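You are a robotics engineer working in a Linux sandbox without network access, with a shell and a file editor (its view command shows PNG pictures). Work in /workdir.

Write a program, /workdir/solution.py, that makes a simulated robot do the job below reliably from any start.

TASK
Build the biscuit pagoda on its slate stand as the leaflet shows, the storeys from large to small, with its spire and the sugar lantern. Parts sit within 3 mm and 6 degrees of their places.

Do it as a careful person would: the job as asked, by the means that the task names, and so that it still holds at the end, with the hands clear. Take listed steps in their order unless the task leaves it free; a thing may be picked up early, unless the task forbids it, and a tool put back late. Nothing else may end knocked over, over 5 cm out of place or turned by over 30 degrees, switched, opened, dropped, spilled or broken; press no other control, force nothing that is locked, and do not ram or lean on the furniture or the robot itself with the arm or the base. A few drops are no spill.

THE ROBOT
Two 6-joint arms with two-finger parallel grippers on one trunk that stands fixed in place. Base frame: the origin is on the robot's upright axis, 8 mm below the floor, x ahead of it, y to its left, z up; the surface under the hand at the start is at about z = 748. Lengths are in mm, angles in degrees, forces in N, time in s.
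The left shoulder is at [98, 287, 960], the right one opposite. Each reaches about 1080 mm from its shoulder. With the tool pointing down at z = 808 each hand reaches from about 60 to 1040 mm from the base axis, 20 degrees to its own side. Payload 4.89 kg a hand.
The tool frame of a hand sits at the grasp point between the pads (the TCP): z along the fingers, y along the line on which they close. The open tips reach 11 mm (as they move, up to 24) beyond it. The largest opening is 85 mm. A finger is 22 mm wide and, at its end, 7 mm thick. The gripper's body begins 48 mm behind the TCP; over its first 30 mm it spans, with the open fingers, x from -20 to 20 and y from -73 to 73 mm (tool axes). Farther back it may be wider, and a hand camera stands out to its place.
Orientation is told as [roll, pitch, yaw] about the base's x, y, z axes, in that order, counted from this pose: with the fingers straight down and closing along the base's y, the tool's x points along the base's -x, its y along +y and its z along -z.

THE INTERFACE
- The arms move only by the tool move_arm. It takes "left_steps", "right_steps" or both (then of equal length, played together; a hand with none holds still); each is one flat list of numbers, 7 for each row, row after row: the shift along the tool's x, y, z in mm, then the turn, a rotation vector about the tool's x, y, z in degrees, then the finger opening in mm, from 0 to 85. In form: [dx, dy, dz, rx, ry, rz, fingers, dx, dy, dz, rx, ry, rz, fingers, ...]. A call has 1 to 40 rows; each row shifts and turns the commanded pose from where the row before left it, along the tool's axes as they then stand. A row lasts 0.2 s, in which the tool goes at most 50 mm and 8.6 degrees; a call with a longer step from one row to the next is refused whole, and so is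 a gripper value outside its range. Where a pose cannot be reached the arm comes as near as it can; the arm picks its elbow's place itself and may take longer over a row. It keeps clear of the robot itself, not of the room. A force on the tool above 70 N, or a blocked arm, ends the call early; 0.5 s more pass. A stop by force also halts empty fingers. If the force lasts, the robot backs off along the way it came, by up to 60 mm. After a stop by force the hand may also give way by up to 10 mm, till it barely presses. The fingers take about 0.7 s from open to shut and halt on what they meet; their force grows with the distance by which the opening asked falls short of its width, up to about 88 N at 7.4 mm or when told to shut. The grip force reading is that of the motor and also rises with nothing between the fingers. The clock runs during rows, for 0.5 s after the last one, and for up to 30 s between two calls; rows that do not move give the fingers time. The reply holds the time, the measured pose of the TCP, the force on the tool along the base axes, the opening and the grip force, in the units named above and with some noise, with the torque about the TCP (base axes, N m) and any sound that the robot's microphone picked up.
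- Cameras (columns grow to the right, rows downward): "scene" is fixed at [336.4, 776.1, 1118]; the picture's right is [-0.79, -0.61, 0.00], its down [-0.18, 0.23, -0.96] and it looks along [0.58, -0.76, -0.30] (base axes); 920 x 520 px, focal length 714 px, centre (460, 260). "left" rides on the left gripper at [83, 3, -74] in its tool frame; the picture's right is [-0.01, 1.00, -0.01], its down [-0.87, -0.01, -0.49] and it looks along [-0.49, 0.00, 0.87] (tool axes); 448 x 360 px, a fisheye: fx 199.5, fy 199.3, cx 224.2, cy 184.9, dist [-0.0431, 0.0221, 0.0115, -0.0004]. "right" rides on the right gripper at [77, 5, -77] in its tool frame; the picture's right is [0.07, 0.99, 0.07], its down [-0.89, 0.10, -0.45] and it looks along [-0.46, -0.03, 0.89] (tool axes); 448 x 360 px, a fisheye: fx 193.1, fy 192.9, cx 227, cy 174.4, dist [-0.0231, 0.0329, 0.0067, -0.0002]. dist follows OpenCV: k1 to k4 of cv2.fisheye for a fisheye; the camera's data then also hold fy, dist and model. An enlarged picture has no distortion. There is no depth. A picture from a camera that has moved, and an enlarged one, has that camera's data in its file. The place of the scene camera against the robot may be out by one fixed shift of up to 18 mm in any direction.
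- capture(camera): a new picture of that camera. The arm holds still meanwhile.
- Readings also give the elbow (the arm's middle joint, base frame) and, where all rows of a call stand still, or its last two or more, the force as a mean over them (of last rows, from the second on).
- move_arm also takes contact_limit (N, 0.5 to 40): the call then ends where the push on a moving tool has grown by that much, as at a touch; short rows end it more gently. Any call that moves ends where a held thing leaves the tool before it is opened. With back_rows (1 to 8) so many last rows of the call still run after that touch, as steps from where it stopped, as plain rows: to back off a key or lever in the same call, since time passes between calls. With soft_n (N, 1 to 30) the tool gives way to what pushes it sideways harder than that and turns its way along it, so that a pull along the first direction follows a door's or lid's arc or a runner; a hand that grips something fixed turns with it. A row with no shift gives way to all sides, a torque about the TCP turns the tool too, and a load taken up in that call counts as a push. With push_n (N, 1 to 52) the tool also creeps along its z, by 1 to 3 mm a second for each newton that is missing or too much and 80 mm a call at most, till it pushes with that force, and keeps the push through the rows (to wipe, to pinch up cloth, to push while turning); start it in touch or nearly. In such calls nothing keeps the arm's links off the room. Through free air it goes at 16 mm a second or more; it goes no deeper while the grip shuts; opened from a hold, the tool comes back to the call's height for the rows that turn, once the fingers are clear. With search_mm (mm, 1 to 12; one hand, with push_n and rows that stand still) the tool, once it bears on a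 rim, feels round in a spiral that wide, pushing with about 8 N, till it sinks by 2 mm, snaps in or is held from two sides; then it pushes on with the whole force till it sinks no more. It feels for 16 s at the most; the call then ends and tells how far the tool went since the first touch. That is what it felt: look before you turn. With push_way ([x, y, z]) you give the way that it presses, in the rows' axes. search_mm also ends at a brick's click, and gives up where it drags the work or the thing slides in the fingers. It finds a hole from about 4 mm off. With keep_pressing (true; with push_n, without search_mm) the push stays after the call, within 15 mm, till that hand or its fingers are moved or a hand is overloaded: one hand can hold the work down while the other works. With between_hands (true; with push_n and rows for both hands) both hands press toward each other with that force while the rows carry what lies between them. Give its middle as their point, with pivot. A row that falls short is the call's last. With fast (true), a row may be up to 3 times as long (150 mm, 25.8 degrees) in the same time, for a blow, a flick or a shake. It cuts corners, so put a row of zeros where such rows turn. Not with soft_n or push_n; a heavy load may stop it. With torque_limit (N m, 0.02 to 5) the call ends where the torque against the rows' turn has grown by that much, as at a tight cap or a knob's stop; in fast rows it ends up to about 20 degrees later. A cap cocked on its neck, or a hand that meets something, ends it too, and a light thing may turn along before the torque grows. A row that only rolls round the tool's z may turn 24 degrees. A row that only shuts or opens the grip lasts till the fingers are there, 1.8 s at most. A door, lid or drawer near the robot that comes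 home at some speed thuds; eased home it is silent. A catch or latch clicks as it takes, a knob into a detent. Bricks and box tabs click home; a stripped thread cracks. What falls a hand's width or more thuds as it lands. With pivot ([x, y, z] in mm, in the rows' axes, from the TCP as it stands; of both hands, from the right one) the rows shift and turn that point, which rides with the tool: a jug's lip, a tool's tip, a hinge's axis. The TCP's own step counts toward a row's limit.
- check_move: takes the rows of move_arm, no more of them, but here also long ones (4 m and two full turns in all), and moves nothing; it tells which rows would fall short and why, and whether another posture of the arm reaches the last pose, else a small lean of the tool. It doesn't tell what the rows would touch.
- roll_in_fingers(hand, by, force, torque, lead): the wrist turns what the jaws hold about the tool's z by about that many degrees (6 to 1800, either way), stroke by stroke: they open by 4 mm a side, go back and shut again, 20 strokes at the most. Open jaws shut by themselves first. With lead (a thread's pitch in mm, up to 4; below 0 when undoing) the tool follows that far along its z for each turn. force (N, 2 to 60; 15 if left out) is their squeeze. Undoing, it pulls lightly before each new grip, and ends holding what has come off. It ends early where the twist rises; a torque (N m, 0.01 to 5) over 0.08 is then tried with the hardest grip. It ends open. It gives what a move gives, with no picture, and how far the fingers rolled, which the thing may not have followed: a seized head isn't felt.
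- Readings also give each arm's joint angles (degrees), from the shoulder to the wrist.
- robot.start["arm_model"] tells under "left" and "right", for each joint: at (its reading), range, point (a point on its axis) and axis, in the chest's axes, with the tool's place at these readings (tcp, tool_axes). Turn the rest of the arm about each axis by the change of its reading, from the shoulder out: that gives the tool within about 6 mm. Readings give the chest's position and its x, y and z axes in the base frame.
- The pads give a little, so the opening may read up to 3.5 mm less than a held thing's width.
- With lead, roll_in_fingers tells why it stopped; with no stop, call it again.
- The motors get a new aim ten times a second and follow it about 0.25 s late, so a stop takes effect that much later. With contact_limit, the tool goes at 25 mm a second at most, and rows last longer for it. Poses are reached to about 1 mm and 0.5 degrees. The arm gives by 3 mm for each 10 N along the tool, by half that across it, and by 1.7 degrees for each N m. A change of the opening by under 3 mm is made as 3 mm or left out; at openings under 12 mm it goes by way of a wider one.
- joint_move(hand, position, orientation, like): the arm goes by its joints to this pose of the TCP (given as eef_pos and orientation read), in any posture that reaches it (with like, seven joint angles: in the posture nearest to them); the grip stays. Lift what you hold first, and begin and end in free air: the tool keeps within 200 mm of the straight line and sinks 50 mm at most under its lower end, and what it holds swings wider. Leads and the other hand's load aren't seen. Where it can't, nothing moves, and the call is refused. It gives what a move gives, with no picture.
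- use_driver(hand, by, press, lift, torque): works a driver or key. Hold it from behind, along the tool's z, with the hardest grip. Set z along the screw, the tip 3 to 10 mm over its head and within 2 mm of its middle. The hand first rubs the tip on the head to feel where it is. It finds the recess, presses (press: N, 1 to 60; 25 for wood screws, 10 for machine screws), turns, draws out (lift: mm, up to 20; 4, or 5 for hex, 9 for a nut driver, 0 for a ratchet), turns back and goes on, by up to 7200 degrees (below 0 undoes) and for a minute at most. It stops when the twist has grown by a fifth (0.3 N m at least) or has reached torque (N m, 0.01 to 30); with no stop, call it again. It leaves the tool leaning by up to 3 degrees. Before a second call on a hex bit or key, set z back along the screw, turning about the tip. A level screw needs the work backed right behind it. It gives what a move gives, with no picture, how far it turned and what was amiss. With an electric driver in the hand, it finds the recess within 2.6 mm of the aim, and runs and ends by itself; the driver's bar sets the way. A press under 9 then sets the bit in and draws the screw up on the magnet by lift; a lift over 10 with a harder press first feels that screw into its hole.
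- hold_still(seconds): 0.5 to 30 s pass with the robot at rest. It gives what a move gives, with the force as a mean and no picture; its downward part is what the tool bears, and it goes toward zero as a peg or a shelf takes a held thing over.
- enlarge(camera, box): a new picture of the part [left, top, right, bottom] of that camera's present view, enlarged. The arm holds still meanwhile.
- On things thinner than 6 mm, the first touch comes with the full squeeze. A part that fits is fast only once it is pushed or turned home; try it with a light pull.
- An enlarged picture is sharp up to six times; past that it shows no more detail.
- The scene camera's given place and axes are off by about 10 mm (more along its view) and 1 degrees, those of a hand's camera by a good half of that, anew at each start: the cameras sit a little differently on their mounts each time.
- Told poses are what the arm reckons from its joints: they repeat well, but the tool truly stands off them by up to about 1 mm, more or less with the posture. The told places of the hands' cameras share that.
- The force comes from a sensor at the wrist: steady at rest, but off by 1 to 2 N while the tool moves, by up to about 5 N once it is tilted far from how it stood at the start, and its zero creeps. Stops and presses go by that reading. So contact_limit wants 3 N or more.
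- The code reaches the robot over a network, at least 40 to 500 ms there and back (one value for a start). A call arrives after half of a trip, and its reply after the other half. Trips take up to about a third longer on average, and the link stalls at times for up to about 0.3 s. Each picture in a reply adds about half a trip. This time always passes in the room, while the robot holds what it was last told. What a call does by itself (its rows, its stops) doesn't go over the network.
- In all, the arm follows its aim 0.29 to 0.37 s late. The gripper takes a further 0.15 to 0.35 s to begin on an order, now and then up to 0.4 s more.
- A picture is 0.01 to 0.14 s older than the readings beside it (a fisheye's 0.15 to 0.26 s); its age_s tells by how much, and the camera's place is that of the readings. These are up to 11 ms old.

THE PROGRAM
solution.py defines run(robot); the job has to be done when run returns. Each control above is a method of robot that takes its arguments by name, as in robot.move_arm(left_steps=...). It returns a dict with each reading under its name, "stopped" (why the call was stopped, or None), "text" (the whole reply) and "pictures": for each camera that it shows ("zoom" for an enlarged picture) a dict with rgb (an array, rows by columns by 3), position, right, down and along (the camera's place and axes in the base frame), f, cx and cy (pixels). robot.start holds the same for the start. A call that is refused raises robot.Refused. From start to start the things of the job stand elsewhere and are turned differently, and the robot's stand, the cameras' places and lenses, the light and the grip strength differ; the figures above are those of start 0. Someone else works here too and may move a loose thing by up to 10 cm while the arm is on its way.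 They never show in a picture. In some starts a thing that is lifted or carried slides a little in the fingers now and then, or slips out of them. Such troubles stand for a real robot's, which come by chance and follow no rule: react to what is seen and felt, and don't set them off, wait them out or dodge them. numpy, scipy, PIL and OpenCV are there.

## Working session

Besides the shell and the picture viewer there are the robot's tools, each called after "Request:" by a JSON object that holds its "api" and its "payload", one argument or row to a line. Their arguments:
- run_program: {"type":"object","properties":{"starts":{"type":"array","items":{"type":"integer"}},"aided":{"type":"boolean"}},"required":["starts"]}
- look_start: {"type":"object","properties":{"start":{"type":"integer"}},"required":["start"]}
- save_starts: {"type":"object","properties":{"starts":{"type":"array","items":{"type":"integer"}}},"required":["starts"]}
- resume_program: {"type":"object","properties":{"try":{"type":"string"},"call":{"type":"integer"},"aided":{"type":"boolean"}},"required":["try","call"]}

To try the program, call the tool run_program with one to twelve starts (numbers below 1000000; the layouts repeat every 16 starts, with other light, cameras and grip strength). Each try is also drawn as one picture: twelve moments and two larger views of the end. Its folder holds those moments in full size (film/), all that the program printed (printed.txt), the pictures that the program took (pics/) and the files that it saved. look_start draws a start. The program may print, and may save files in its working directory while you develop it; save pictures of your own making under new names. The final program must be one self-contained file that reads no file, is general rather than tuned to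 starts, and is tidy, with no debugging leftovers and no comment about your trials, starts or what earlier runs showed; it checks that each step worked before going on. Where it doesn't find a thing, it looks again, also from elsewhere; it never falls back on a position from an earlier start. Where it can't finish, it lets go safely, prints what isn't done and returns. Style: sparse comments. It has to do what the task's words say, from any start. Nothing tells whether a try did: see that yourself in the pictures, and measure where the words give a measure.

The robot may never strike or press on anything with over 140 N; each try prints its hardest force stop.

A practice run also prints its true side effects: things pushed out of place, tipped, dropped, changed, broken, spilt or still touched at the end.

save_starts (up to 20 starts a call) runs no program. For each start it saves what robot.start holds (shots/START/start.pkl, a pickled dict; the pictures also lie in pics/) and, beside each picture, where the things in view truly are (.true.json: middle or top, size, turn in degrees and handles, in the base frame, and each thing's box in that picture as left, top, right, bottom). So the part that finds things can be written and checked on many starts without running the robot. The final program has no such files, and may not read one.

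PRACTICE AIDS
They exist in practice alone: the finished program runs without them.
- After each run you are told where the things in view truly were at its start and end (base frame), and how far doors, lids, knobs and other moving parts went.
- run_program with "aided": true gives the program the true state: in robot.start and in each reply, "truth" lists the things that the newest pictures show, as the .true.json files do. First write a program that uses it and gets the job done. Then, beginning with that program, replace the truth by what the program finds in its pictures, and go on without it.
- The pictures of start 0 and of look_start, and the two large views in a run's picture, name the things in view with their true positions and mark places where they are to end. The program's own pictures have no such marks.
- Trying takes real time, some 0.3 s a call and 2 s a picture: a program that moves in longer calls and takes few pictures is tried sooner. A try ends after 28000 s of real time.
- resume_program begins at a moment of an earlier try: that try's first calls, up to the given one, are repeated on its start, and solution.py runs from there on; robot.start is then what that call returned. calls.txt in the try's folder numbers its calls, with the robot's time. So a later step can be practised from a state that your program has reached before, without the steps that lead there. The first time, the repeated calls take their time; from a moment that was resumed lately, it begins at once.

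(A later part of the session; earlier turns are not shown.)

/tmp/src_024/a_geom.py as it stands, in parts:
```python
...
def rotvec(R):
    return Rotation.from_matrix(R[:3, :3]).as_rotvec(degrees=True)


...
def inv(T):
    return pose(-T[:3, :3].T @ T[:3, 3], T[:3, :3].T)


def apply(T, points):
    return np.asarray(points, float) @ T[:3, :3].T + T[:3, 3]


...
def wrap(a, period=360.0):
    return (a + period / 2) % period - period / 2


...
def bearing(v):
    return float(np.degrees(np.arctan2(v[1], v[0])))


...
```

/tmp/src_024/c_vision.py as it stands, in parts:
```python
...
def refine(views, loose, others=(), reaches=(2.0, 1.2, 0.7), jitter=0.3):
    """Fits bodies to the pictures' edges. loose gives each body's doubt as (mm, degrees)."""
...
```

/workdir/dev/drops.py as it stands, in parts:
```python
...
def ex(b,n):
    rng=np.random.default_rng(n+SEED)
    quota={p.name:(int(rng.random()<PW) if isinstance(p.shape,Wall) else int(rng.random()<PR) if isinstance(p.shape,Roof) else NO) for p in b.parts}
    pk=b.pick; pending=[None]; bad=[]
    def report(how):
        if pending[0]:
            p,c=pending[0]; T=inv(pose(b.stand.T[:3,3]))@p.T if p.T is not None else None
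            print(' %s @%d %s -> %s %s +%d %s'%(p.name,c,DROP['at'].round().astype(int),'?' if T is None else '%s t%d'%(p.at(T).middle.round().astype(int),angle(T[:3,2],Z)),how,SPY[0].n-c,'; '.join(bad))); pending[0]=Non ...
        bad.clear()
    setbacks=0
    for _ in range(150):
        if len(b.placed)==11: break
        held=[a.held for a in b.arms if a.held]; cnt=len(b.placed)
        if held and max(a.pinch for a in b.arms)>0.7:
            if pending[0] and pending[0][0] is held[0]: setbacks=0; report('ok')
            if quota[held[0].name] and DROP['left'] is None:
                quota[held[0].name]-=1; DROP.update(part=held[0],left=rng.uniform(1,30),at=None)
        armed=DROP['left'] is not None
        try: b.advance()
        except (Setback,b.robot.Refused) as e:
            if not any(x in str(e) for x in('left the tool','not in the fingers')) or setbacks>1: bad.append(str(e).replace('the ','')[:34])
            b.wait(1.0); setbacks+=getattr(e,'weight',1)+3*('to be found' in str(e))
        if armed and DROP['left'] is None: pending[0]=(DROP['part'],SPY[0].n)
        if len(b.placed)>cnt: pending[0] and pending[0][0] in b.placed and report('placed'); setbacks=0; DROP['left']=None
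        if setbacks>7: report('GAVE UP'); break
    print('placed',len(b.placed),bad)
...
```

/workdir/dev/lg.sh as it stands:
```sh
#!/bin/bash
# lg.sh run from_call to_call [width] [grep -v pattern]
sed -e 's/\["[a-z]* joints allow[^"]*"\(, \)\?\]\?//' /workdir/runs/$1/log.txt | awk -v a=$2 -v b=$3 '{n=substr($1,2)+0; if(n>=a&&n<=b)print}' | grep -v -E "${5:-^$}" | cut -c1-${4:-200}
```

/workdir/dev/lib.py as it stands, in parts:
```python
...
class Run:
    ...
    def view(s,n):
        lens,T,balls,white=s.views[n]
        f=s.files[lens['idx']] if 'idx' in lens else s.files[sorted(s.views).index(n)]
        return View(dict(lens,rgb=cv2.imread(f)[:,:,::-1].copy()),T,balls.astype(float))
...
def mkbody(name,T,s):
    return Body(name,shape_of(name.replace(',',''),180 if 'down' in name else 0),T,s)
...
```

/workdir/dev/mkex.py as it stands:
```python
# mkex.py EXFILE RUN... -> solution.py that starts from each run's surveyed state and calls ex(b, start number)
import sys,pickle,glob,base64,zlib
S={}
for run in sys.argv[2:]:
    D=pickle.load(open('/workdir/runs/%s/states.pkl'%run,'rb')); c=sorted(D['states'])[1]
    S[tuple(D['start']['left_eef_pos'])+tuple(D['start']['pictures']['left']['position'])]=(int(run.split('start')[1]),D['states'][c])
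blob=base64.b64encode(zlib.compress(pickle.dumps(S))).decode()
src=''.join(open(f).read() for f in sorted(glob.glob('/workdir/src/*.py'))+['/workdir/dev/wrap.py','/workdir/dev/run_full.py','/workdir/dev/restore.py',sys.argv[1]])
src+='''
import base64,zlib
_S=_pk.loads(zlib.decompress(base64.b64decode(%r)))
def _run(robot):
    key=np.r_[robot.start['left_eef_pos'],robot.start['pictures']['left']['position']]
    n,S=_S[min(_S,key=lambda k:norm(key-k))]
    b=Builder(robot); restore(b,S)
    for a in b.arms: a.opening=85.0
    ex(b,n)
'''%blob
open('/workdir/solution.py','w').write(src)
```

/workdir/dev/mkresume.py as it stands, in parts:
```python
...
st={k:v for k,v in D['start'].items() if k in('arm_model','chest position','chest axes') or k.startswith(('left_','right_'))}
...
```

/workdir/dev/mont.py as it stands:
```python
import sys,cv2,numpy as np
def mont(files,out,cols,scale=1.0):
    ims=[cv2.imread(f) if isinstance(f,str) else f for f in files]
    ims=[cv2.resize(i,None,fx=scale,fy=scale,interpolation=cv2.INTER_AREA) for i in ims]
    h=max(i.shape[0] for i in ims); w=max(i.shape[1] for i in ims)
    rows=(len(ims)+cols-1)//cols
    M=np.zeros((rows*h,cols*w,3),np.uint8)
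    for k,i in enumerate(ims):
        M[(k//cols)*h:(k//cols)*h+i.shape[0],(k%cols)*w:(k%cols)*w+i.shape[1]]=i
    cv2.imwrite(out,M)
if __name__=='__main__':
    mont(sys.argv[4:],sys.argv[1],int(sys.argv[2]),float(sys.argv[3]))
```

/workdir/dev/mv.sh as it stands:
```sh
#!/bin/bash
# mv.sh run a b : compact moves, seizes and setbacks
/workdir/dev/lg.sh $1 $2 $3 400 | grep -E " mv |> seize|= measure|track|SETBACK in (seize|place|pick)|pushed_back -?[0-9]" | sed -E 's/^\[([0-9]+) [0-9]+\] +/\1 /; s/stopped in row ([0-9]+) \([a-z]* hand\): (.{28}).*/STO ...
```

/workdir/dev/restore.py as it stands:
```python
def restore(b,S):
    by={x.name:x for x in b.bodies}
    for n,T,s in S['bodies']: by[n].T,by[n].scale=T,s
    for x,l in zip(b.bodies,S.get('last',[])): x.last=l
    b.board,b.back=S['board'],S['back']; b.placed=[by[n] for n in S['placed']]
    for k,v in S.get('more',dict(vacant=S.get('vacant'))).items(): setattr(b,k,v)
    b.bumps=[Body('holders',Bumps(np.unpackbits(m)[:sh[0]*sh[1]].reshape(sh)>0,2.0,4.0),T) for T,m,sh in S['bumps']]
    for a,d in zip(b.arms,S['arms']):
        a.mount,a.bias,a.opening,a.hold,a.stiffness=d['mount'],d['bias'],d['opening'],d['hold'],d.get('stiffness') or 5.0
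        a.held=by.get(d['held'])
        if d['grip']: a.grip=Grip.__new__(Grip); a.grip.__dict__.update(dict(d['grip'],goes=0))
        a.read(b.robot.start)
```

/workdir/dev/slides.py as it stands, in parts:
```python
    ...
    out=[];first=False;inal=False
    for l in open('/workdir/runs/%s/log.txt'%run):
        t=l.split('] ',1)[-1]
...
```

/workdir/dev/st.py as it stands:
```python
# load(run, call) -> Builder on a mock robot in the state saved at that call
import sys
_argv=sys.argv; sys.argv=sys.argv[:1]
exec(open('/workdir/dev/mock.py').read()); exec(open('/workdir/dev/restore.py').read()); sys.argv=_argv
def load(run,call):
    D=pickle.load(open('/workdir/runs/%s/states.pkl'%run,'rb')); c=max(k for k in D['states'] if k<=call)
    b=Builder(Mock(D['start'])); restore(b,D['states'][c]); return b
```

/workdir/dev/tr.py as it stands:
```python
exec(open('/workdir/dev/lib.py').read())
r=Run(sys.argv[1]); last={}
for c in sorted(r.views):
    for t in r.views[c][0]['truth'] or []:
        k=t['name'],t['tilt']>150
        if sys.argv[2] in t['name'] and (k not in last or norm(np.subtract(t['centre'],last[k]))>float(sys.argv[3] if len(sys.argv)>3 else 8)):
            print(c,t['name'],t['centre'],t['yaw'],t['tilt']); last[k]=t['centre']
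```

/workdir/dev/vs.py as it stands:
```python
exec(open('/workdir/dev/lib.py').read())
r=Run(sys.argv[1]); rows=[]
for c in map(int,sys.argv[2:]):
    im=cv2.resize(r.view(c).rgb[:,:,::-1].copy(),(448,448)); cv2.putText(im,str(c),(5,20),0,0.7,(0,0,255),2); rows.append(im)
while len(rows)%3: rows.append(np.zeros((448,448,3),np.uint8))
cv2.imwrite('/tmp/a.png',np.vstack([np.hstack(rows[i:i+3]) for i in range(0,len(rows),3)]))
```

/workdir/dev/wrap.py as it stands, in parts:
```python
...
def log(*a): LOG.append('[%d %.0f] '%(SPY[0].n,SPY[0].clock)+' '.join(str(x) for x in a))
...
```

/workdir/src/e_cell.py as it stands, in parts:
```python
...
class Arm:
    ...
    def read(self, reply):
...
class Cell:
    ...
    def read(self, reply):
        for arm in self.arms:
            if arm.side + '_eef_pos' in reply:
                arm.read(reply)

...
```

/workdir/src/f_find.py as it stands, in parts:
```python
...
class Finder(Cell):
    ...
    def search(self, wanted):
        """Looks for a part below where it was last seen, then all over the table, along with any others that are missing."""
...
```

```bash
cd /workdir && sed -i 's/^SEED,PW,PR,NO=.*/SEED,PW,PR,NO=1,0.15,0.6,5/; s/else NO) for p/else NO if p is b.spire else 1) for p/' dev/drops.py && python dev/mkex.py dev/drops.py 024_start22 024_start34 024_start32 024_start39 024_start46 024_start72 024_start20 024_start3 024_start17
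```

```text
(no output)
```

Request:
{"api": "run_program", "payload": {
  "starts": [34,46,72,20,3],
  "aided": true
}}

```text
start 34: the program ran to its end; ended at 1408 s after 599 calls; force stops 0; side effects: none; picture: runs/030_start34/film.png
truly, at the start (base frame, mm): slate pagoda stand middle [904.0, 81.0, 758.0], turned -16.0 degrees; large wall biscuit middle [934.0, 183.0, 780.0], turned 156.0 degrees; large chocolate roof middle [938.0, -187.0, 759.0], turned -108.0 degrees; large wall biscuit middle [897.0, 394.0, 780.0], turned 156.0 degrees; middle wall biscuit middle [860.0, 314.0, 780.0], turned 156.0 degrees; small wall biscuit middle [824.0, 233.0, 780.0], turned -25.0 degrees; middle chocolate roof middle [920.0, -325.0, 759.0], turned -108.0 degrees; small wall biscuit middle [970.0, 264.0, 780.0], turned 156.0 degrees; small chocolate roof middle [776.0, -180.0, 759.0], turned -102.0 degrees; middle wall biscuit middle [1007.0, 344.0, 780.0], turned 156.0 degrees; gilded chocolate spire middle [637.0, -330.0, 743.0], turned 71.0 degrees; sugar lantern middle [780.0, -471.0, 766.0], turned 38.0 degrees; ornament holder middle [777.0, -303.0, 755.0], turned -95.0 degrees; white prep board middle [882.0, 28.0, 741.0], turned -95.0 degrees; biscuit holder middle [915.0, 289.0, 754.0], turned -24.0 degrees
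truly, at the end (base frame, mm): slate pagoda stand middle [904.0, 81.0, 758.0], turned -16.0 degrees; large wall biscuit middle [882.0, 88.0, 789.0], turned 74.0 degrees; large chocolate roof middle [882.0, 87.0, 821.0], turned -16.0 degrees; large wall biscuit middle [882.0, 88.0, 789.0], turned 164.0 degrees; middle wall biscuit middle [882.0, 88.0, 852.0], turned -106.0 degrees; small wall biscuit middle [824.0, 233.0, 780.0], turned -25.0 degrees; middle chocolate roof middle [920.0, -325.0, 759.0], turned -108.0 degrees; small wall biscuit middle [970.0, 264.0, 780.0], turned 156.0 degrees; small chocolate roof middle [776.0, -180.0, 759.0], turned -102.0 degrees; middle wall biscuit middle [882.0, 87.0, 852.0], turned 164.0 degrees; gilded chocolate spire middle [637.0, -330.0, 743.0], turned 71.0 degrees; sugar lantern middle [780.0, -471.0, 766.0], turned 38.0 degrees; ornament holder middle [777.0, -303.0, 755.0], turned -95.0 degrees
 middle wall, slot down @300 [  1  -1 120] -> ? GAVE UP +299 left arm is at end of its range; two surveys found nothing
placed 4 []
calls 599 clock 1407.8 cpu 411

start 46: the program ran to its end; ended at 2214 s after 1032 calls; force stops 0; side effects: pagoda spire on the floor; pagoda roof was dropped, not set down; picture: runs/030_start46/film.png
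truly, at the start (base frame, mm): slate pagoda stand middle [732.0, 31.0, 769.0], turned -151.0 degrees; large wall biscuit middle [752.0, 282.0, 790.0], turned 76.0 degrees; large chocolate roof middle [936.0, -159.0, 769.0], turned 178.0 degrees; large wall biscuit middle [956.0, 358.0, 790.0], turned 76.0 degrees; middle wall biscuit middle [869.0, 380.0, 790.0], turned 77.0 degrees; small wall biscuit middle [782.0, 401.0, 790.0], turned 76.0 degrees; middle chocolate roof middle [935.0, -293.0, 769.0], turned 86.0 degrees; small wall biscuit middle [840.0, 260.0, 790.0], turned 76.0 degrees; small chocolate roof middle [761.0, -153.0, 769.0], turned -66.0 degrees; middle wall biscuit middle [927.0, 239.0, 790.0], turned 76.0 degrees; gilded chocolate spire middle [634.0, -211.0, 753.0], turned 94.0 degrees; sugar lantern middle [654.0, -260.0, 760.0], turned -91.0 degrees; biscuit holder middle [854.0, 320.0, 764.0], turned -104.0 degrees; ornament holder middle [778.0, -299.0, 765.0], turned -89.0 degrees
truly, at the end (base frame, mm): slate pagoda stand middle [732.0, 31.0, 769.0], turned -151.0 degrees; large wall biscuit middle [753.0, 43.0, 800.0], turned -60.0 degrees; large chocolate roof middle [753.0, 43.0, 832.0], turned -150.0 degrees; large wall biscuit middle [753.0, 43.0, 800.0], turned 29.0 degrees; middle wall biscuit middle [791.0, -51.0, 792.0], turned -49.0 degrees; small wall biscuit middle [715.0, -264.0, 767.0], turned 139.0 degrees; middle chocolate roof middle [698.0, -88.0, 785.0], turned 146.0 degrees; small wall biscuit middle [703.0, -228.0, 760.0], turned 68.0 degrees; small chocolate roof middle [814.0, -100.0, 769.0], turned 122.0 degrees; middle wall biscuit middle [793.0, -49.0, 792.0], turned -49.0 degrees; sugar lantern middle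 [657.0, -372.0, 758.0], turned -89.0 degrees; biscuit holder middle [854.0, 320.0, 764.0], turned -104.0 degrees; white prep board middle [847.0, 53.0, 751.0], turned -89.0 degrees; ornament holder middle [778.0, -299.0, 765.0], turned -88.0 degrees; leaflet middle [1152.0, 106.0, 878.0], turned -87.0 degrees
 large roof @171 [ 117 -156   54] -> [ 120 -153   13] t2 ok +29 
 middle wall, slot up @391 [ 0  0 90] -> [-2  0 84] t0 placed +0 
 middle roof @486 [ -1   0 148] -> [ -2   0 116] t0 placed +21 
 small roof @660 [  1 -16 220] -> ? GAVE UP +372 two surveys found nothing
placed 8 []
calls 1032 clock 2213.9 cpu 440

start 72: the program ran to its end; ended at 2520 s after 1180 calls; force stops 0; side effects: pagoda spire on the floor; picture: runs/030_start72/film.png
truly, at the start (base frame, mm): slate pagoda stand middle [814.0, -18.0, 765.0], turned 9.0 degrees; large wall biscuit middle [991.0, 316.0, 788.0], turned -108.0 degrees; large chocolate roof middle [919.0, -191.0, 766.0], turned 86.0 degrees; large wall biscuit middle [775.0, 252.0, 788.0], turned -108.0 degrees; middle wall biscuit middle [864.0, 223.0, 788.0], turned -108.0 degrees; small wall biscuit middle [952.0, 195.0, 788.0], turned -108.0 degrees; middle chocolate roof middle [907.0, -342.0, 766.0], turned -83.0 degrees; small wall biscuit middle [903.0, 344.0, 788.0], turned -108.0 degrees; small chocolate roof middle [768.0, -189.0, 766.0], turned 82.0 degrees; middle wall biscuit middle [815.0, 373.0, 788.0], turned -108.0 degrees; gilded chocolate spire middle [603.0, -285.0, 749.0], turned -85.0 degrees; sugar lantern middle [766.0, -233.0, 778.0], turned 2.0 degrees; ornament holder middle [767.0, -317.0, 762.0], turned -94.0 degrees
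truly, at the end (base frame, mm): slate pagoda stand middle [814.0, -18.0, 765.0], turned 9.0 degrees; large wall biscuit middle [790.0, -22.0, 797.0], turned 99.0 degrees; large chocolate roof middle [790.0, -22.0, 831.0], turned 99.0 degrees; large wall biscuit middle [790.0, -22.0, 797.0], turned -171.0 degrees; middle wall biscuit middle [791.0, -22.0, 864.0], turned 99.0 degrees; small wall biscuit middle [791.0, -22.0, 930.0], turned -172.0 degrees; middle chocolate roof middle [791.0, -22.0, 897.0], turned -82.0 degrees; small wall biscuit middle [790.0, -22.0, 930.0], turned 98.0 degrees; small chocolate roof middle [791.0, -22.0, 964.0], turned 99.0 degrees; middle wall biscuit middle [791.0, -22.0, 864.0], turned -172.0 degrees; sugar lantern middle [912.0, -343.0, 767.0], turned 91.0 degrees; biscuit holder middle [883.0, 284.0, 760.0], turned 72.0 degrees; white prep board middle [868.0, 14.0, 748.0], turned -94.0 degrees; ornament holder middle [767.0, -317.0, 762.0], turned -94.0 degrees; short divider strip middle [890.0, 281.0, 499.0], turned -4.0 degrees; short divider strip middle [888.0, 249.0, 499.0], turned -4.0 degrees
 large roof @234 [ 0  0 61] -> [ 0  0 54] t0 placed +16 
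 middle roof @413 [  76 -249   57] -> [  85 -265    9] t0 ok +80 
 spire @778 [-166 -227   28] -> [-178 -237   -7] t97 ok +28 
 spire @810 [-117 -147   97] -> [ -52 -190    5] t96 ok +82 
 spire @898 [-55 -70 214] -> ? GAVE UP +282 two surveys found nothing
placed 9 []
calls 1180 clock 2520.1 cpu 267

start 20: the program ran to its end; ended at 1380 s after 772 calls; force stops 0; side effects: pagoda wallb is still touched; picture: runs/030_start20/film.png
truly, at the start (base frame, mm): slate pagoda stand middle [871.0, 90.0, 758.0], turned 99.0 degrees; large wall biscuit middle [942.0, 385.0, 780.0], turned -100.0 degrees; large chocolate roof middle [932.0, -120.0, 759.0], turned 14.0 degrees; large wall biscuit middle [737.0, 293.0, 780.0], turned -100.0 degrees; middle wall biscuit middle [829.0, 277.0, 780.0], turned -100.0 degrees; small wall biscuit middle [920.0, 260.0, 780.0], turned -100.0 degrees; middle chocolate roof middle [905.0, -288.0, 759.0], turned 71.0 degrees; small wall biscuit middle [851.0, 401.0, 780.0], turned -100.0 degrees; small chocolate roof middle [762.0, -113.0, 759.0], turned -18.0 degrees; middle wall biscuit middle [760.0, 417.0, 780.0], turned -100.0 degrees; gilded chocolate spire middle [811.0, -396.0, 773.0], turned -64.0 degrees; sugar lantern middle [695.0, -304.0, 779.0], turned -131.0 degrees; ornament holder middle [774.0, -274.0, 754.0], turned -90.0 degrees; biscuit holder middle [840.0, 339.0, 753.0], turned 80.0 degrees
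truly, at the end (base frame, mm): slate pagoda stand middle [871.0, 90.0, 758.0], turned 99.0 degrees; large wall biscuit middle [875.0, 65.0, 790.0], turned -171.0 degrees; large chocolate roof middle [875.0, 65.0, 823.0], turned 9.0 degrees; large wall biscuit middle [875.0, 65.0, 790.0], turned 99.0 degrees; middle wall biscuit middle [875.0, 65.0, 856.0], turned -171.0 degrees; small wall biscuit middle [993.0, 92.0, 749.0], turned -87.0 degrees; middle chocolate roof middle [875.0, 65.0, 889.0], turned 99.0 degrees; small wall biscuit middle [874.0, 64.0, 997.0], turned -171.0 degrees; small chocolate roof middle [762.0, -113.0, 759.0], turned -18.0 degrees; middle wall biscuit middle [875.0, 65.0, 856.0], turned -81.0 degrees; gilded chocolate spire middle [811.0, -396.0, 773.0], turned -64.0 degrees; sugar lantern middle [695.0, -304.0, 779.0], turned -131.0 degrees; white prep board middle [849.0, 65.0, 740.0], turned -90.0 degrees; leaflet middle [1155.0, 171.0, 867.0], turned -90.0 degrees; biscuit holder middle [840.0, 339.0, 753.0], turned 80.0 degrees; ornament holder middle [774.0, -274.0, 754.0], turned -90.0 degrees
 middle wall, slot up @214 [-73  99 117] -> [-150  132   33] t89 ok +79 
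 small wall, slot down @560 [-31 303 153] -> [-61 150  25] t12 ok +82 
placed 7 []
calls 772 clock 1380.0 cpu 87

start 3: the program ran to its end; ended at 2617 s after 1407 calls; force stops 0; side effects: none; picture: runs/030_start3/film.png
truly, at the start (base frame, mm): slate pagoda stand middle [812.0, 184.0, 760.0], turned -80.0 degrees; large wall biscuit middle [870.0, 567.0, 782.0], turned -61.0 degrees; large chocolate roof middle [925.0, -3.0, 761.0], turned -96.0 degrees; large wall biscuit middle [773.0, 370.0, 782.0], turned -61.0 degrees; middle wall biscuit middle [852.0, 414.0, 782.0], turned -61.0 degrees; small wall biscuit middle [931.0, 459.0, 782.0], turned -61.0 degrees; middle chocolate roof middle [924.0, -145.0, 761.0], turned 179.0 degrees; small wall biscuit middle [791.0, 523.0, 782.0], turned -61.0 degrees; small chocolate roof middle [774.0, 3.0, 761.0], turned 102.0 degrees; middle wall biscuit middle [712.0, 478.0, 782.0], turned -61.0 degrees; gilded chocolate spire middle [824.0, -201.0, 786.0], turned -76.0 degrees; sugar lantern middle [748.0, -198.0, 784.0], turned -40.0 degrees; ornament holder middle [772.0, -143.0, 757.0], turned 38.0 degrees; biscuit holder middle [822.0, 469.0, 755.0], turned 119.0 degrees; white prep board middle [835.0, 193.0, 743.0], turned -88.0 degrees
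truly, at the end (base frame, mm): slate pagoda stand middle [812.0, 184.0, 760.0], turned -80.0 degrees; large wall biscuit middle [809.0, 208.0, 791.0], turned 10.0 degrees; large chocolate roof middle [808.0, 208.0, 824.0], turned -80.0 degrees; large wall biscuit middle [808.0, 208.0, 791.0], turned -80.0 degrees; middle wall biscuit middle [808.0, 208.0, 856.0], turned 9.0 degrees; small wall biscuit middle [808.0, 208.0, 921.0], turned -82.0 degrees; middle chocolate roof middle [808.0, 208.0, 889.0], turned -172.0 degrees; small wall biscuit middle [808.0, 208.0, 921.0], turned 9.0 degrees; small chocolate roof middle [808.0, 207.0, 953.0], turned 99.0 degrees; middle wall biscuit middle [807.0, 207.0, 856.0], turned -80.0 degrees; gilded chocolate spire middle [1091.0, 55.0, 745.0], turned 83.0 degrees; sugar lantern middle [792.0, 108.0, 784.0], turned -1.0 degrees; biscuit holder middle [822.0, 469.0, 755.0], turned 119.0 degrees; white prep board middle [835.0, 193.0, 743.0], turned -88.0 degrees; leaflet middle [1140.0, 277.0, 870.0], turned -92.0 degrees; ornament holder middle [772.0, -143.0, 757.0], turned 38.0 degrees
 middle wall, slot up @261 [ -2   3 104] -> [ -1   0 106] t0 ok +0 
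 middle roof @423 [  0   0 136] -> [  0   0 117] t0 placed +16 
 spire @741 [  54 -237  208] -> [   7 -230    4] t96 ok +80 held thing left tool; spire is not in fingers
 spire @827 [-24 -64 235] -> [ -38 -206    5] t95 ok +206 stopped in row 6 (left hand): held; sugar lantern is not in fingers
 spire @1039 [-23 -80 229] -> [  42 -176    5] t96 ok +78 
 spire @1123 [  75 -125  175] -> ? GAVE UP +284 two surveys found nothing
placed 10 []
calls 1407 clock 2617.1 cpu 312
```

```bash
cd /workdir && dev/mv.sh 030_start34 294 306 150; grep "ranked" runs/030_start34/log.txt | head -5 | cut -c1-230; echo; dev/mv.sh 030_start46 652 676 150;  python dev/tr.py 030_start46 "small choc" 3 | tail -5;  python dev/tr.py 030_start46 "middle choc" 3 | tail -3; grep -n "thud" runs/030_start46/log.txt | cut -c1-60,110-200
```

```text
298 R51 track middle wall,slot down [298] q 0.36 [882.04 87.25 914.97] [0.23 0.35 74.13] moved 0.47 0.78
299 mv l 3 [887.2,103.2,938.6] [0.4,-0.7,74.6] F [0.1,0.5,-0.5] w 14.5 15.0 0.1 
299 !! SETBACK in place the left arm is at the end of its range
301 mv r 12 [573.3,-241.8,1069.4] [-0.4,-48.1,55.1] F [0.4,0.7,0.5] w 58.3 58.5 0.1 
302 mv l 26 [578.1,392.8,1071.0] [0.1,-47.5,-55.4] F [-0.8,-0.1,2.1] w 14.5 15.0 0.0 
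303 mv r 3 [573.4,-241.5,1069.4] [-0.4,-48.0,55.1] F [0.6,0.9,0.1] w 85.0 85.3 0.0 
304 mv r 14 [873.7,-53.3,964.8] [0.0,-6.8,0.2] F [-0.5,1.0,0.0] w 85.0 85.3 0.0 
[353 586]   ranked [350, 353] middle wall, slot down 0.18; middle wall, slot down 0.11; middle wall, slot down 0.11; middle wall, slot down 0.10; middle wall, slot down 0.07 [860.87 300.54 769.85] [-10.53  -0.29 155.85]
[353 586]   ranked [350, 353] middle wall, slot down 0.20 [860.69 300.27 769.91] [-11.36  -0.1  155.8 ]
[353 586]   ranked [350, 353] middle wall, slot down 0.15; middle wall, slot down 0.13; middle wall, slot down 0.12; middle wall, slot down 0.10; middle wall, slot down 0.09 [870.05 323.93 743.87] [ 77.88  -3.04 -28.13]
[353 586]   ranked [350, 353] middle wall, slot down 0.16 [869.97 323.81 744.01] [ 77.81  -3.02 -28.08]
[353 586]   ranked [350, 353] middle wall, slot down 0.32; middle wall, slot down 0.31; middle wall, slot down 0.23; middle wall, slot down 0.22; middle wall, slot down 0.19 [860.97 330.46 738.59] [  89.13  -43.83 -113.58]

652 mv r 15 5 [761.7,-152.9,794.5] [-0.2,0.1,23.0] F [0.4,0.1,1.7] w 59.2 60.1 0.0 
653 mv r 3 [761.6,-152.9,794.6] [-0.2,0.1,23.0] F [-0.2,0.3,2.8] w 45.6 46.8 18.8 
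654 mv r 7 15 [761.5,-153.0,814.9] [-0.3,0.1,23.0] F [-0.2,-0.2,-1.4] w 45.6 46.8 18.3 
656 R99 track slate stand [656] q 0.88 [752.61 41.59 779.74] [-0.22 0.03 -150.87] moved 0.65 0.07
657 mv r 19 [750.7,42.3,1030.3] [0.2,0.0,29.2] F [0.4,-0.5,0.9] w 56.2 56.9 0.1 ['heard: thud']
659 mv r 3 [750.8,42.2,1030.3] [0.3,0.0,29.2] F [0.5,-0.3,0.9] w 45.6 45.6 0.2 ['heard: thud']
659 !! SETBACK in place the held thing left the tool
662 R100 track small roof [662] q 0.04 [750.55 41.96 993.22] [0.56 -0.23 29.48] moved 0.46 0.50
663 mv r 3 [750.8,42.2,1030.3] [0.3,0.0,29.2] F [0.6,-0.6,0.6] w 59.2 59.7 0.1 
664 mv r 10 6 [750.9,42.1,1080.1] [0.3,-0.1,29.2] F [0.2,-0.1,0.3] w 59.2 59.7 0.0 
666 mv r 12 [582.2,-234.5,1074.9] [0.1,-47.9,55.0] F [0.4,-0.6,-1.3] w 59.2 59.7 0.1 
667 mv l 12 [724.0,75.0,1092.8] [0.2,-33.0,-43.6] F [-1.5,-0.2,-0.1] w 14.6 14.4 0.0 
670 mv l 17 [716.0,15.3,1092.0] [0.0,-32.8,45.8] F [-1.3,1.4,-0.3] w 14.6 14.4 0.0 
673 mv l 21 [588.6,381.4,1082.8] [0.0,-47.7,-54.9] F [-1.0,-0.5,0.4] w 14.6 14.4 0.0 
674 mv r 3 [582.0,-234.3,1074.7] [0.1,-47.9,55.0] F [0.0,-1.4,-1.3] w 85.0 85.0 0.1 
675 mv r 14 [880.1,-55.2,965.2] [0.1,-7.0,0.0] F [-0.7,-1.2,0.7] w 85.0 85.0 0.0 
4 small chocolate roof [761.0, -153.0, 769.0] -66.0 0
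656 small chocolate roof [762.0, -153.0, 790.0] -67.0 0
662 small chocolate roof [814.0, -100.0, 769.0] 122.0 180
482 middle chocolate roof [935.0, -293.0, 789.0] 86.0 0
488 middle chocolate roof [751.0, 42.0, 896.0] 119.0 0
662 middle chocolate roof [698.0, -88.0, 785.0] 146.0 17
929:[657 1150]  mv r 19  [750.7, 42.3, 1030.3] [0.2, 0.0, 29thud']
930:[659 1153]  mv r 3  [750.8, 42.2, 1030.3] [0.3, 0.0, 29.hud']
```

```bash
cd /workdir && dev/lg.sh 030_start34 299 302 200; echo; dev/mv.sh 030_start20 640 772 160 | grep -v "mv r" | grep "SETBACK\|measure\|STOP\|seize\|thud\|pushed" | cut -c1-175
```

```text
[299 492]  mv l 3  [887.2, 103.2, 938.6] [0.4, -0.7, 74.6] F [0.1, 0.5, -0.5] w 14.5 15.0 0.1  
[299 492] !! SETBACK in let_go the left arm is at the end of its range
[299 492] !! SETBACK in align the left arm is at the end of its range
[299 492] !! SETBACK in place the left arm is at the end of its range
[300 494] STATE
[300 494] > search middle wall, slot down
[300 494] > examine [882.3   86.86 888.97] (middle wall, slot down)
[300 494] > look left [882.3   86.86 888.97] 56.48 ()
[301 497]  mv r 12  [573.3, -241.8, 1069.4] [-0.4, -48.1, 55.1] F [0.4, 0.7, 0.5] w 58.3 58.5 0.1  
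[301 497] !! SETBACK in look no clear way for the left arm
[301 497] !! SETBACK in examine no clear way for the left arm
[302 509]  mv l 26  [578.1, 392.8, 1071.0] [0.1, -47.5, -55.4] F [-0.8, -0.1, 2.1] w 14.5 15.0 0.0  

650 = measure small wall,slot down True [649,650] q 0.80 0.90 0.89 rel [-1.64 -0.16 64.62] [-0.62 -0.75 0.24] hold [-19.95 -0.35 28.76] [179.58 -14.74 -179.82]
662 = measure small wall,slot down True [655,658,661,662] q 0.78 0.86 0.89 rel [1.15 0.24 54.94] [0.35 0.1 0.53] hold [-20.13 -0.01 29.31] [179.85 -14.99 179.89
678 < pushed_back -0.14 cpu 0.2
685 mv l 8 4 [848.1,61.4,969.3] [0.0,-15.0,8.5] F [-0.5,0.4,1.6] w 5.9 6.8 5.9 STOP8 the force on the tool change
688 < pushed_back 0.40 cpu 0.2
701 < pushed_back 0.23 cpu 0.2
702 mv l 12 4 [847.1,62.1,950.1] [0.0,-14.9,8.5] F [1.0,0.5,1.1] w 5.9 6.8 5.7 ['heard: thud']
713 < pushed_back 2.04 cpu 0.2
719 = measure small wall,slot down False [718,719] q 0.17 0.94 0.00 rel [2.29 -0.06 69.83] [0.19 3.04 -0.69] hold [-22.14 -0.27 23.9 ] [-179.91 -17.93 -179.77]
719 = measure small wall,slot down False [718,719] q 0.80 0.95 0.00 rel [-0.16 0.32 74.28] [0.02 -24.41 -0.03] hold [-21. 0.08 19. ] [-179.91 9.52 179.57]
719 !! SETBACK in place the small wall,slot down or its seat does not look as it should
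729 = measure small wall,slot down False [728,729] q 0.16 0.97 0.00 rel [-1.61 0.22 64.89] [-0.27 1.54 -0.03] hold [-19.01 -0.19 28.1 ] [179.67 -16.43 -179.93]
729 = measure small wall,slot down False [728,729] q 0.78 0.96 0.00 rel [-1.77 0.61 74.16] [-0.04 -24.42 0.76] hold [-21.25 0.17 19.11] [-179.9 9.53 179.3 ]
729 !! SETBACK in place the small wall,slot down or its seat does not look as it should
739 = measure small wall,slot down False [738,739] q 0.18 0.97 0.00 rel [-1.75 0.17 64.8 ] [-1.99 2.35 -2.3 ] hold [-18.71 -0.11 28.29] [177.35 -17.13 -177.61]
739 = measure small wall,slot down False [738,739] q 0.79 0.97 0.00 rel [-1.73 0.23 74.4 ] [-0. -24.35 0.47] hold [-21.2 -0.04 19.03] [-179.92 9.56 179.51]
739 !! SETBACK in place the small wall,slot down or its seat does not look as it should
750 = measure small wall,slot down False [749,750] q 0.16 0.97 0.00 rel [-0.16 -0.25 64.97] [-0.81 3.05 0.82] hold [-19.65 0.48 28.78] [179.08 -18.25 179.11]
750 = measure small wall,slot down False [749,750] q 0.80 0.97 0.00 rel [-1.32 -0.71 74.72] [0.28 -24.73 0.31] hold [-21.12 0.1 19.07] [-179.97 9.53 179.56]
750 !! SETBACK in place the small wall,slot down or its seat does not look as it should
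760 = measure small wall,slot down False [759,760] q 0.17 0.97 0.00 rel [0.32 -0.17 70.38] [-0.89 3. -0.7 ] hold [-22.39 -0.31 23.48] [178.87 -17.79 -179.28]
760 = measure small wall,slot down False [759,760] q 0.80 0.97 0.00 rel [-1.94 0.14 74.5 ] [0.02 -24.35 0.36] hold [-21.3 -0.01 18.93] [-179.94 9.55 179.63]
760 !! SETBACK in place the small wall,slot down or its seat does not look as it should
770 = measure small wall,slot down False [769,770] q 0.18 0.95 0.00 rel [-1.88 0.15 64.69] [0.29 3.67 1.14] hold [-18.46 0.38 28.74] [-179.45 -18.46 178.78]
770 = measure small wall,slot down False [769,770] q 0.79 0.95 0.00 rel [-1.68 -0.23 75.07] [-0.08 -24.3 0.41] hold [-21.33 -0.01 18.78] [179.98 9.5 179.57]
770 !! SETBACK in place the small wall,slot down or its seat does not look as it should
```

```bash
cd /workdir && dev/lg.sh 030_start20 662 713 150 | grep -v " mv l 3  \|track\|refine\|> push\|> lower" | sed -E 's/ +/ /g' | cut -c1-130; python dev/vs.py 030_start20 661 677 687 688 700 701
```

```text
[662 1212] = measure small wall, slot down True [655, 658, 661, 662] q 0.78 0.86 0.89 rel [ 1.15 0.24 54.94] [0.35 0.1 0.53] hold 
[663 1215] mv l 1 4 [847.5, 61.0, 999.3] [-0.1, -14.9, 8.5] F [0.2, 0.2, 1.1] w 5.9 6.8 6.2 
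[663 1215] < align [847.71 61.03 944.81] [ 179.86 15.1 -171.23] cpu 2.3
[663 1215] > insert left small wall, slot down [847.71 61.03 944.81] [ 179.86 15.1 -171.23] 1
[665 1217] mv l 1 4 [847.2, 61.2, 997.8] [0.0, -15.0, 8.5] F [0.0, 0.3, 1.1] w 5.9 6.8 5.9 
[666 1218] < lower True cpu 0.0
[675 1233] mv l 9 4 [848.0, 61.5, 993.3] [0.0, -14.9, 8.5] F [0.0, 0.5, 0.9] w 5.9 6.8 5.7 
[676 1234] < lower True cpu 0.0
[678 1234] < pushed_back -0.14 cpu 0.2
[679 1239] mv l 15 4 [847.9, 62.0, 970.9] [0.0, -15.0, 8.5] F [0.2, 0.7, 1.0] w 5.9 6.8 5.4 
[680 1240] < lower True cpu 0.0
[685 1248] mv l 8 4 [848.1, 61.4, 969.3] [0.0, -15.0, 8.5] F [-0.5, 0.4, 1.6] w 5.9 6.8 5.9 stopped in row 8 (left hand): the forc
[686 1250] < lower False cpu 0.0
[688 1250] < pushed_back 0.40 cpu 0.2
[689 1252] mv l 5 [847.6, 60.5, 971.7] [0.0, -14.9, 8.5] F [0.4, 0.4, 0.5] w 5.9 6.8 5.8 
[690 1254] mv l 1 4 [847.5, 60.7, 972.4] [0.0, -14.9, 8.5] F [0.0, 0.0, 0.9] w 5.9 6.8 5.5 
[691 1255] < lower True cpu 0.0
[698 1266] mv l 9 4 [847.4, 62.2, 969.4] [0.0, -15.0, 8.5] F [0.1, 0.3, 2.7] w 5.9 6.8 5.4 
[699 1267] < lower True cpu 0.0
[701 1267] < pushed_back 0.23 cpu 0.2
[702 1271] mv l 12 4 [847.1, 62.1, 950.1] [0.0, -14.9, 8.5] F [1.0, 0.5, 1.1] w 5.9 6.8 5.7 ['heard: thud']
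[703 1273] < lower True cpu 0.0
[710 1284] mv l 8 4 [848.0, 61.8, 947.5] [0.0, -14.9, 8.5] F [-0.2, 0.7, 0.7] w 5.9 6.8 5.9 
[711 1285] < lower True cpu 0.0
[713 1285] < pushed_back 2.04 cpu 0.2
[713 1285] < insert False cpu 1.0
```

View /tmp/a.png

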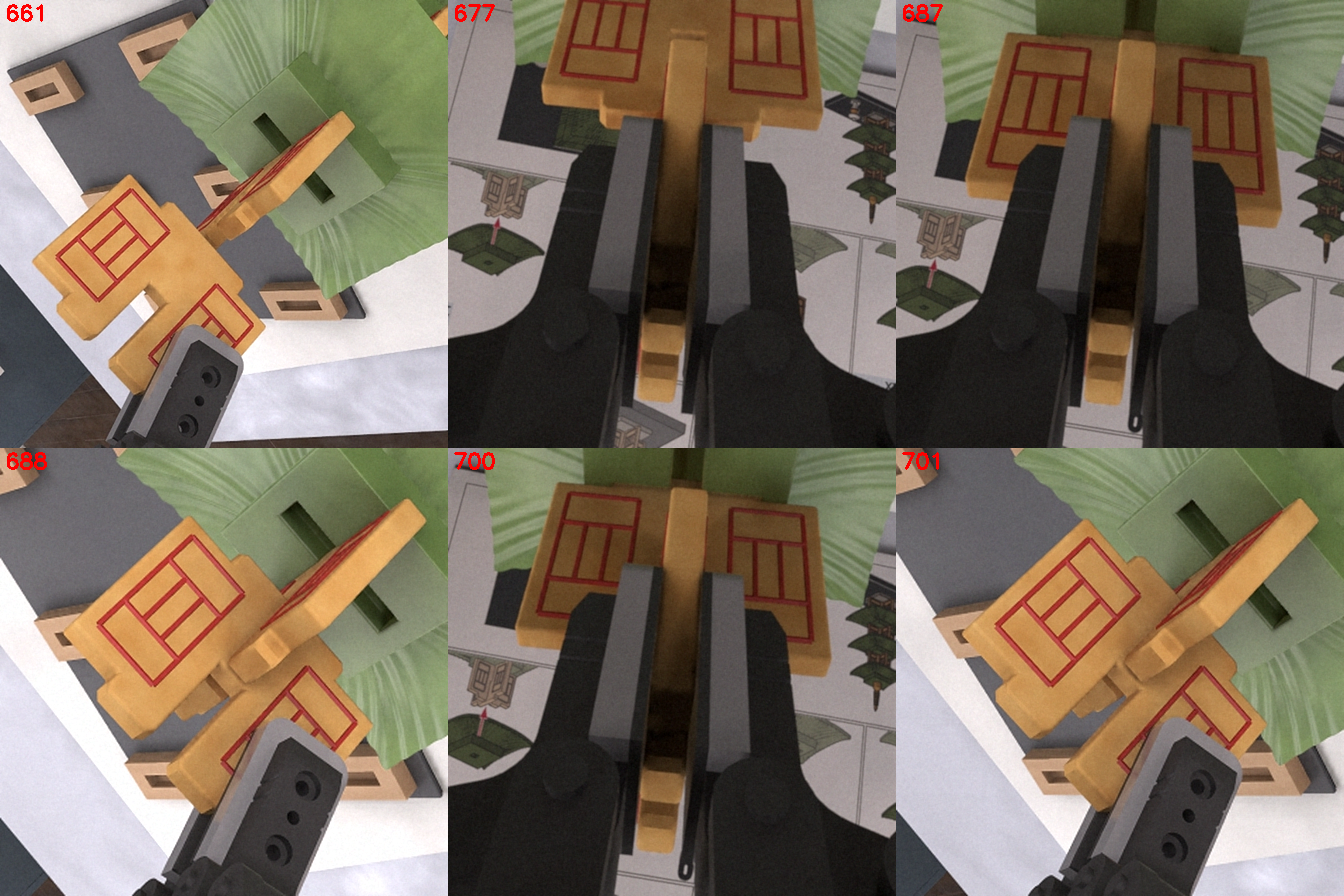

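```bash
cd /workdir && cat dev/lib.py | head -60; cat > dev/joints.py <<'E'
# relative pose of a slot-down wall and its partner at each joint check
exec(open('/workdir/dev/lib.py').read())
import re
for run in sys.argv[1:]:
    r=Run(run); L=open('/workdir/runs/%s/log.txt'%run).read().split('\n')
    for i,l in enumerate(L):
        if '> pushed_back' in l and 'slot down' in l and l.rstrip().endswith('0.]'):
            n=int(re.search(r' R(\d+) track',L[i+1]).group(1)); R=r.rec[n]
            free=[x for x in L[i-4:i] if '< lower' in x][-1].split()[4]; mv=[x for x in L[i-6:i] if ' mv ' in x][-1]
            B=mkbody(*R['after'][0]); O=[mkbody(*b) for b in R['others'] if b[0]!=B.name]; V=[r.view(c) for c in R['views']]
            low=next(o for o in O if o.name==B.name.replace('down','up')); T0=low.T.copy()
            refine(V,{B:(1,2),low:(1,2)},O,(2,1.2,0.7),0.6)
            D=inv(low.T)@B.T; m=apply(D,(0,0,0)); f=apply(D,(0,0,-26*B.scale))
            print(run,l.split()[0][1:],B.name[:3],free,'STOP' if 'stopped' in mv else '','along %.2f across %.2f sunk %.2f'%(m[0],f[1],26*B.scale-m[2]),'yaw %.1f'%wrap(bearing(D[:3,0])-90,180),'lowmoved',rotvec(inv(T0)@low.T).round(1),re.search(r'F (\[.*?\])',mv).group(1))
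E
python dev/joints.py 030_start20 024_start20 024_start39 023_start12 024_start22 024_start3 024_start34
```

```text
import sys,pickle,glob,time
sys.path.insert(0,'/workdir/dev')
from mont import mont
for f in sorted(glob.glob('/workdir/src/*.py')): exec(compile(open(f).read(),f,'exec'))
import warnings; warnings.filterwarnings('ignore','Gimbal')
np.set_printoptions(precision=2,suppress=True,linewidth=170)
def draw(view,bodies,others=(),up=1,balls=False,label=''):
    im=cv2.resize(view.rgb[:,:,::-1],None,fx=up,fy=up,interpolation=cv2.INTER_CUBIC)
    for b in bodies:
        t=Trace(view,b,list(bodies)+list(others))
        if not len(t): continue
        for u,h in zip((t.uv+.5)*up-.5,t.match(1.0).hits()):
            cv2.circle(im,(int(u[0]*16),int(u[1]*16)),14,(255,60,0) if h else (255,0,255),-1,cv2.LINE_AA,4)
    if balls:
        for b in view.balls:
            if norm(b[:3]-view.eye)>b[3]+20 and (b[:3]-view.eye)@view.T[:3,2]>20:
                u=view.project(b[:3])*up
                if np.abs(u).max()<3000: cv2.circle(im,(int(u[0]),int(u[1])),int(b[3]*view.pixels_per_mm(b[:3])*up),(0,255,0),1)
    if label: cv2.putText(im,label,(4,16),0,0.55,(0,0,255),2)
    return im
def brief(T): return '%s %s'%(T[:3,3].round(2),Rotation.from_matrix(T[:3,:3]).as_euler('xyz',degrees=True).round(2))
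class Run:
    def __init__(s,d):
        s.d=d if d.startswith('/') else '/workdir/runs/'+d
        D=pickle.load(open(s.d+'/rec.pkl','rb')); s.rec=D['rec']; s.views=D['views']
        s.files=sorted((f for f in glob.glob(s.d+'/pics/*.png') if not f.split('/')[-1].startswith('000_')),key=lambda f:int(f.split('/')[-1].split('_')[0]))
    def view(s,n):
        lens,T,balls,white=s.views[n]
        f=s.files[lens['idx']] if 'idx' in lens else s.files[sorted(s.views).index(n)]
        return View(dict(lens,rgb=cv2.imread(f)[:,:,::-1].copy()),T,balls.astype(float))
SH={}
def shape_of(name,tilt=0):
    k=(name,tilt>90 if 'wall' in name else 0)
    if k not in SH:
        i=['large','middle','small'].index(name.split()[0]) if name.split()[0] in('large','middle','small') else 0
        SH[k]=Wall((44,38,32)[i],5-i,-1 if tilt>90 else 1) if 'wall' in name else Roof((66,58,50)[i],i==2) if 'roof' in name else spire_shape() if 'spire' in name else lantern_shape() if 'lantern' in name else Stand() if 'slate' in name else None
    return SH[k]
def true_bodies(truth,s):
    out=[]
    for t in truth:
        sh=shape_of(t['name'],t['tilt'])
        if sh is None: continue
        R=rot(Z*t['yaw'])
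        if 'wall' not in t['name']: R=R@rot(X*t['tilt'])
        out.append(Body(t['name']+(' dn' if t['tilt']>170 else ''),sh,pose(np.array(t['centre'])-R@sh.middle*s,R),s))
    return out
def all_truth(r):
    seen={}
    for n in sorted(r.views):
        for t in r.views[n][0]['truth'] or []: seen[t['name'],t['tilt']>170]=t
    return list(seen.values())
def mkbody(name,T,s):
    return Body(name,shape_of(name.replace(',',''),180 if 'down' in name else 0),T,s)
def state(r):
    S=pickle.load(open(r.d+'/state.pkl','rb')); S['B']=[mkbody(*b) for b in S['bodies']]; return S
030_start20 105 lar True  along -0.52 across 0.23 sunk 2.60 yaw -0.0 lowmoved [ 0.1 -0.  -0.2] [0.2, 0.2, 1.2]
030_start20 389 mid True  along -0.41 across -0.36 sunk 2.85 yaw 0.0 lowmoved [ 0.2 -0.2  0.1] [-1.3, 0.8, 0.3]
030_start20 686 sma False STOP along 0.01 across -0.32 sunk 0.10 yaw -0.2 lowmoved [ 0.1 -0.2  0. ] [-0.5, 0.4, 1.6]
030_start20 699 sma True  along 0.43 across 0.18 sunk 0.14 yaw -0.2 lowmoved [-0.3 -0.2  0. ] [0.1, 0.3, 2.7]
024_start20 324 lar True  along -0.40 across -0.92 sunk 3.55 yaw -0.3 lowmoved [ 0.  0. -0.] [-1.2, 0.4, 0.7]
024_start20 415 lar True  along -0.40 across -0.38 sunk 3.33 yaw -0.0 lowmoved [ 0.   0.  -0.1] [-0.7, 1.1, 0.3]
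024_start20 479 lar True  along -0.72 across -0.09 sunk 1.75 yaw -0.5 lowmoved [ 0.1 -0.  -0. ] [-1.0, 0.9, -0.2]
024_start20 672 mid True  along -0.58 across -0.28 sunk 3.00 yaw 0.1 lowmoved [ 0.2 -0.2 -0.2] [-0.4, 0.6, 0.6]
024_start20 873 sma True  along -0.01 across 0.13 sunk 2.54 yaw -0.0 lowmoved [ 0.2 -0.2  0.2] [0.6, 0.2, 1.4]
024_start39 323 lar True  along 0.45 across -0.06 sunk 2.40 yaw -0.3 lowmoved [-0.  -0.1 -0.1] [-0.8, -0.1, -0.5]
024_start39 378 lar True  along 0.44 across 0.13 sunk 2.56 yaw -0.0 lowmoved [ 0.  -0.1 -0. ] [-0.8, 0.0, -0.6]
024_start39 584 mid True  along 0.48 across -0.02 sunk 2.67 yaw -0.1 lowmoved [ 0.1 -0.3  0.2] [-0.3, -0.5, 0.2]
024_start39 785 sma True  along -0.22 across 0.76 sunk 1.98 yaw 0.1 lowmoved [-0.1  0.1 -0.3] [-0.6, 0.7, -1.4]
023_start12 312 lar True  along 0.14 across -0.27 sunk 2.84 yaw 0.1 lowmoved [-0.2 -0.1 -0.1] [-0.3, -0.8, 0.6]
023_start12 360 lar True  along -0.08 across -0.39 sunk 2.49 yaw 0.3 lowmoved [-0.1 -0.1 -0.1] [0.4, 0.1, 0.5]
023_start12 591 mid True  along -0.34 across -0.42 sunk 2.58 yaw 0.2 lowmoved [ 0.2 -0.1 -0.1] [0.3, -0.8, 0.8]
023_start12 835 sma True  along -0.33 across -0.34 sunk 2.68 yaw -0.0 lowmoved [ 0.1  0.4 -0.1] [0.1, 0.4, 0.5]
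024_start22 324 lar True  along -0.43 across 0.02 sunk 2.26 yaw -0.2 lowmoved [-0.2  0.1 -0.2] [-1.0, 0.4, 0.4]
024_start22 527 mid True  along 0.19 across 0.16 sunk 2.11 yaw -0.0 lowmoved [ 0.  -0.  -0.1] [-0.5, 0.9, 0.9]
024_start22 733 sma True  along 0.07 across -0.27 sunk 2.65 yaw 0.1 lowmoved [-0.1  0.1 -0.1] [-0.6, 1.1, 1.6]
024_start3 329 lar True  along -0.28 across 0.48 sunk 3.06 yaw 0.1 lowmoved [-0.  -0.   0.1] [0.2, -0.5, 0.5]
024_start3 530 mid True  along 0.12 across -0.83 sunk 2.60 yaw -0.1 lowmoved [0.2 0.1 0.1] [0.1, -0.8, 0.9]
024_start3 725 sma True  along 0.35 across -0.69 sunk 2.98 yaw -0.3 lowmoved [0.4 0.  0.1] [-0.2, -0.4, 0.8]
024_start34 393 lar True  along 0.60 across -0.01 sunk 3.50 yaw 0.0 lowmoved [-0.   0.   0.1] [-0.4, -0.4, 0.3]
024_start34 585 mid True  along -0.17 across -0.13 sunk 2.20 yaw -0.3 lowmoved [ 0.  -0.1 -0.2] [0.0, -0.3, 0.2]
024_start34 799 sma True  along 1.15 across 0.94 sunk 3.02 yaw -0.2 lowmoved [-0.1  0.1 -0.3] [-0.4, -0.6, 0.4]
```

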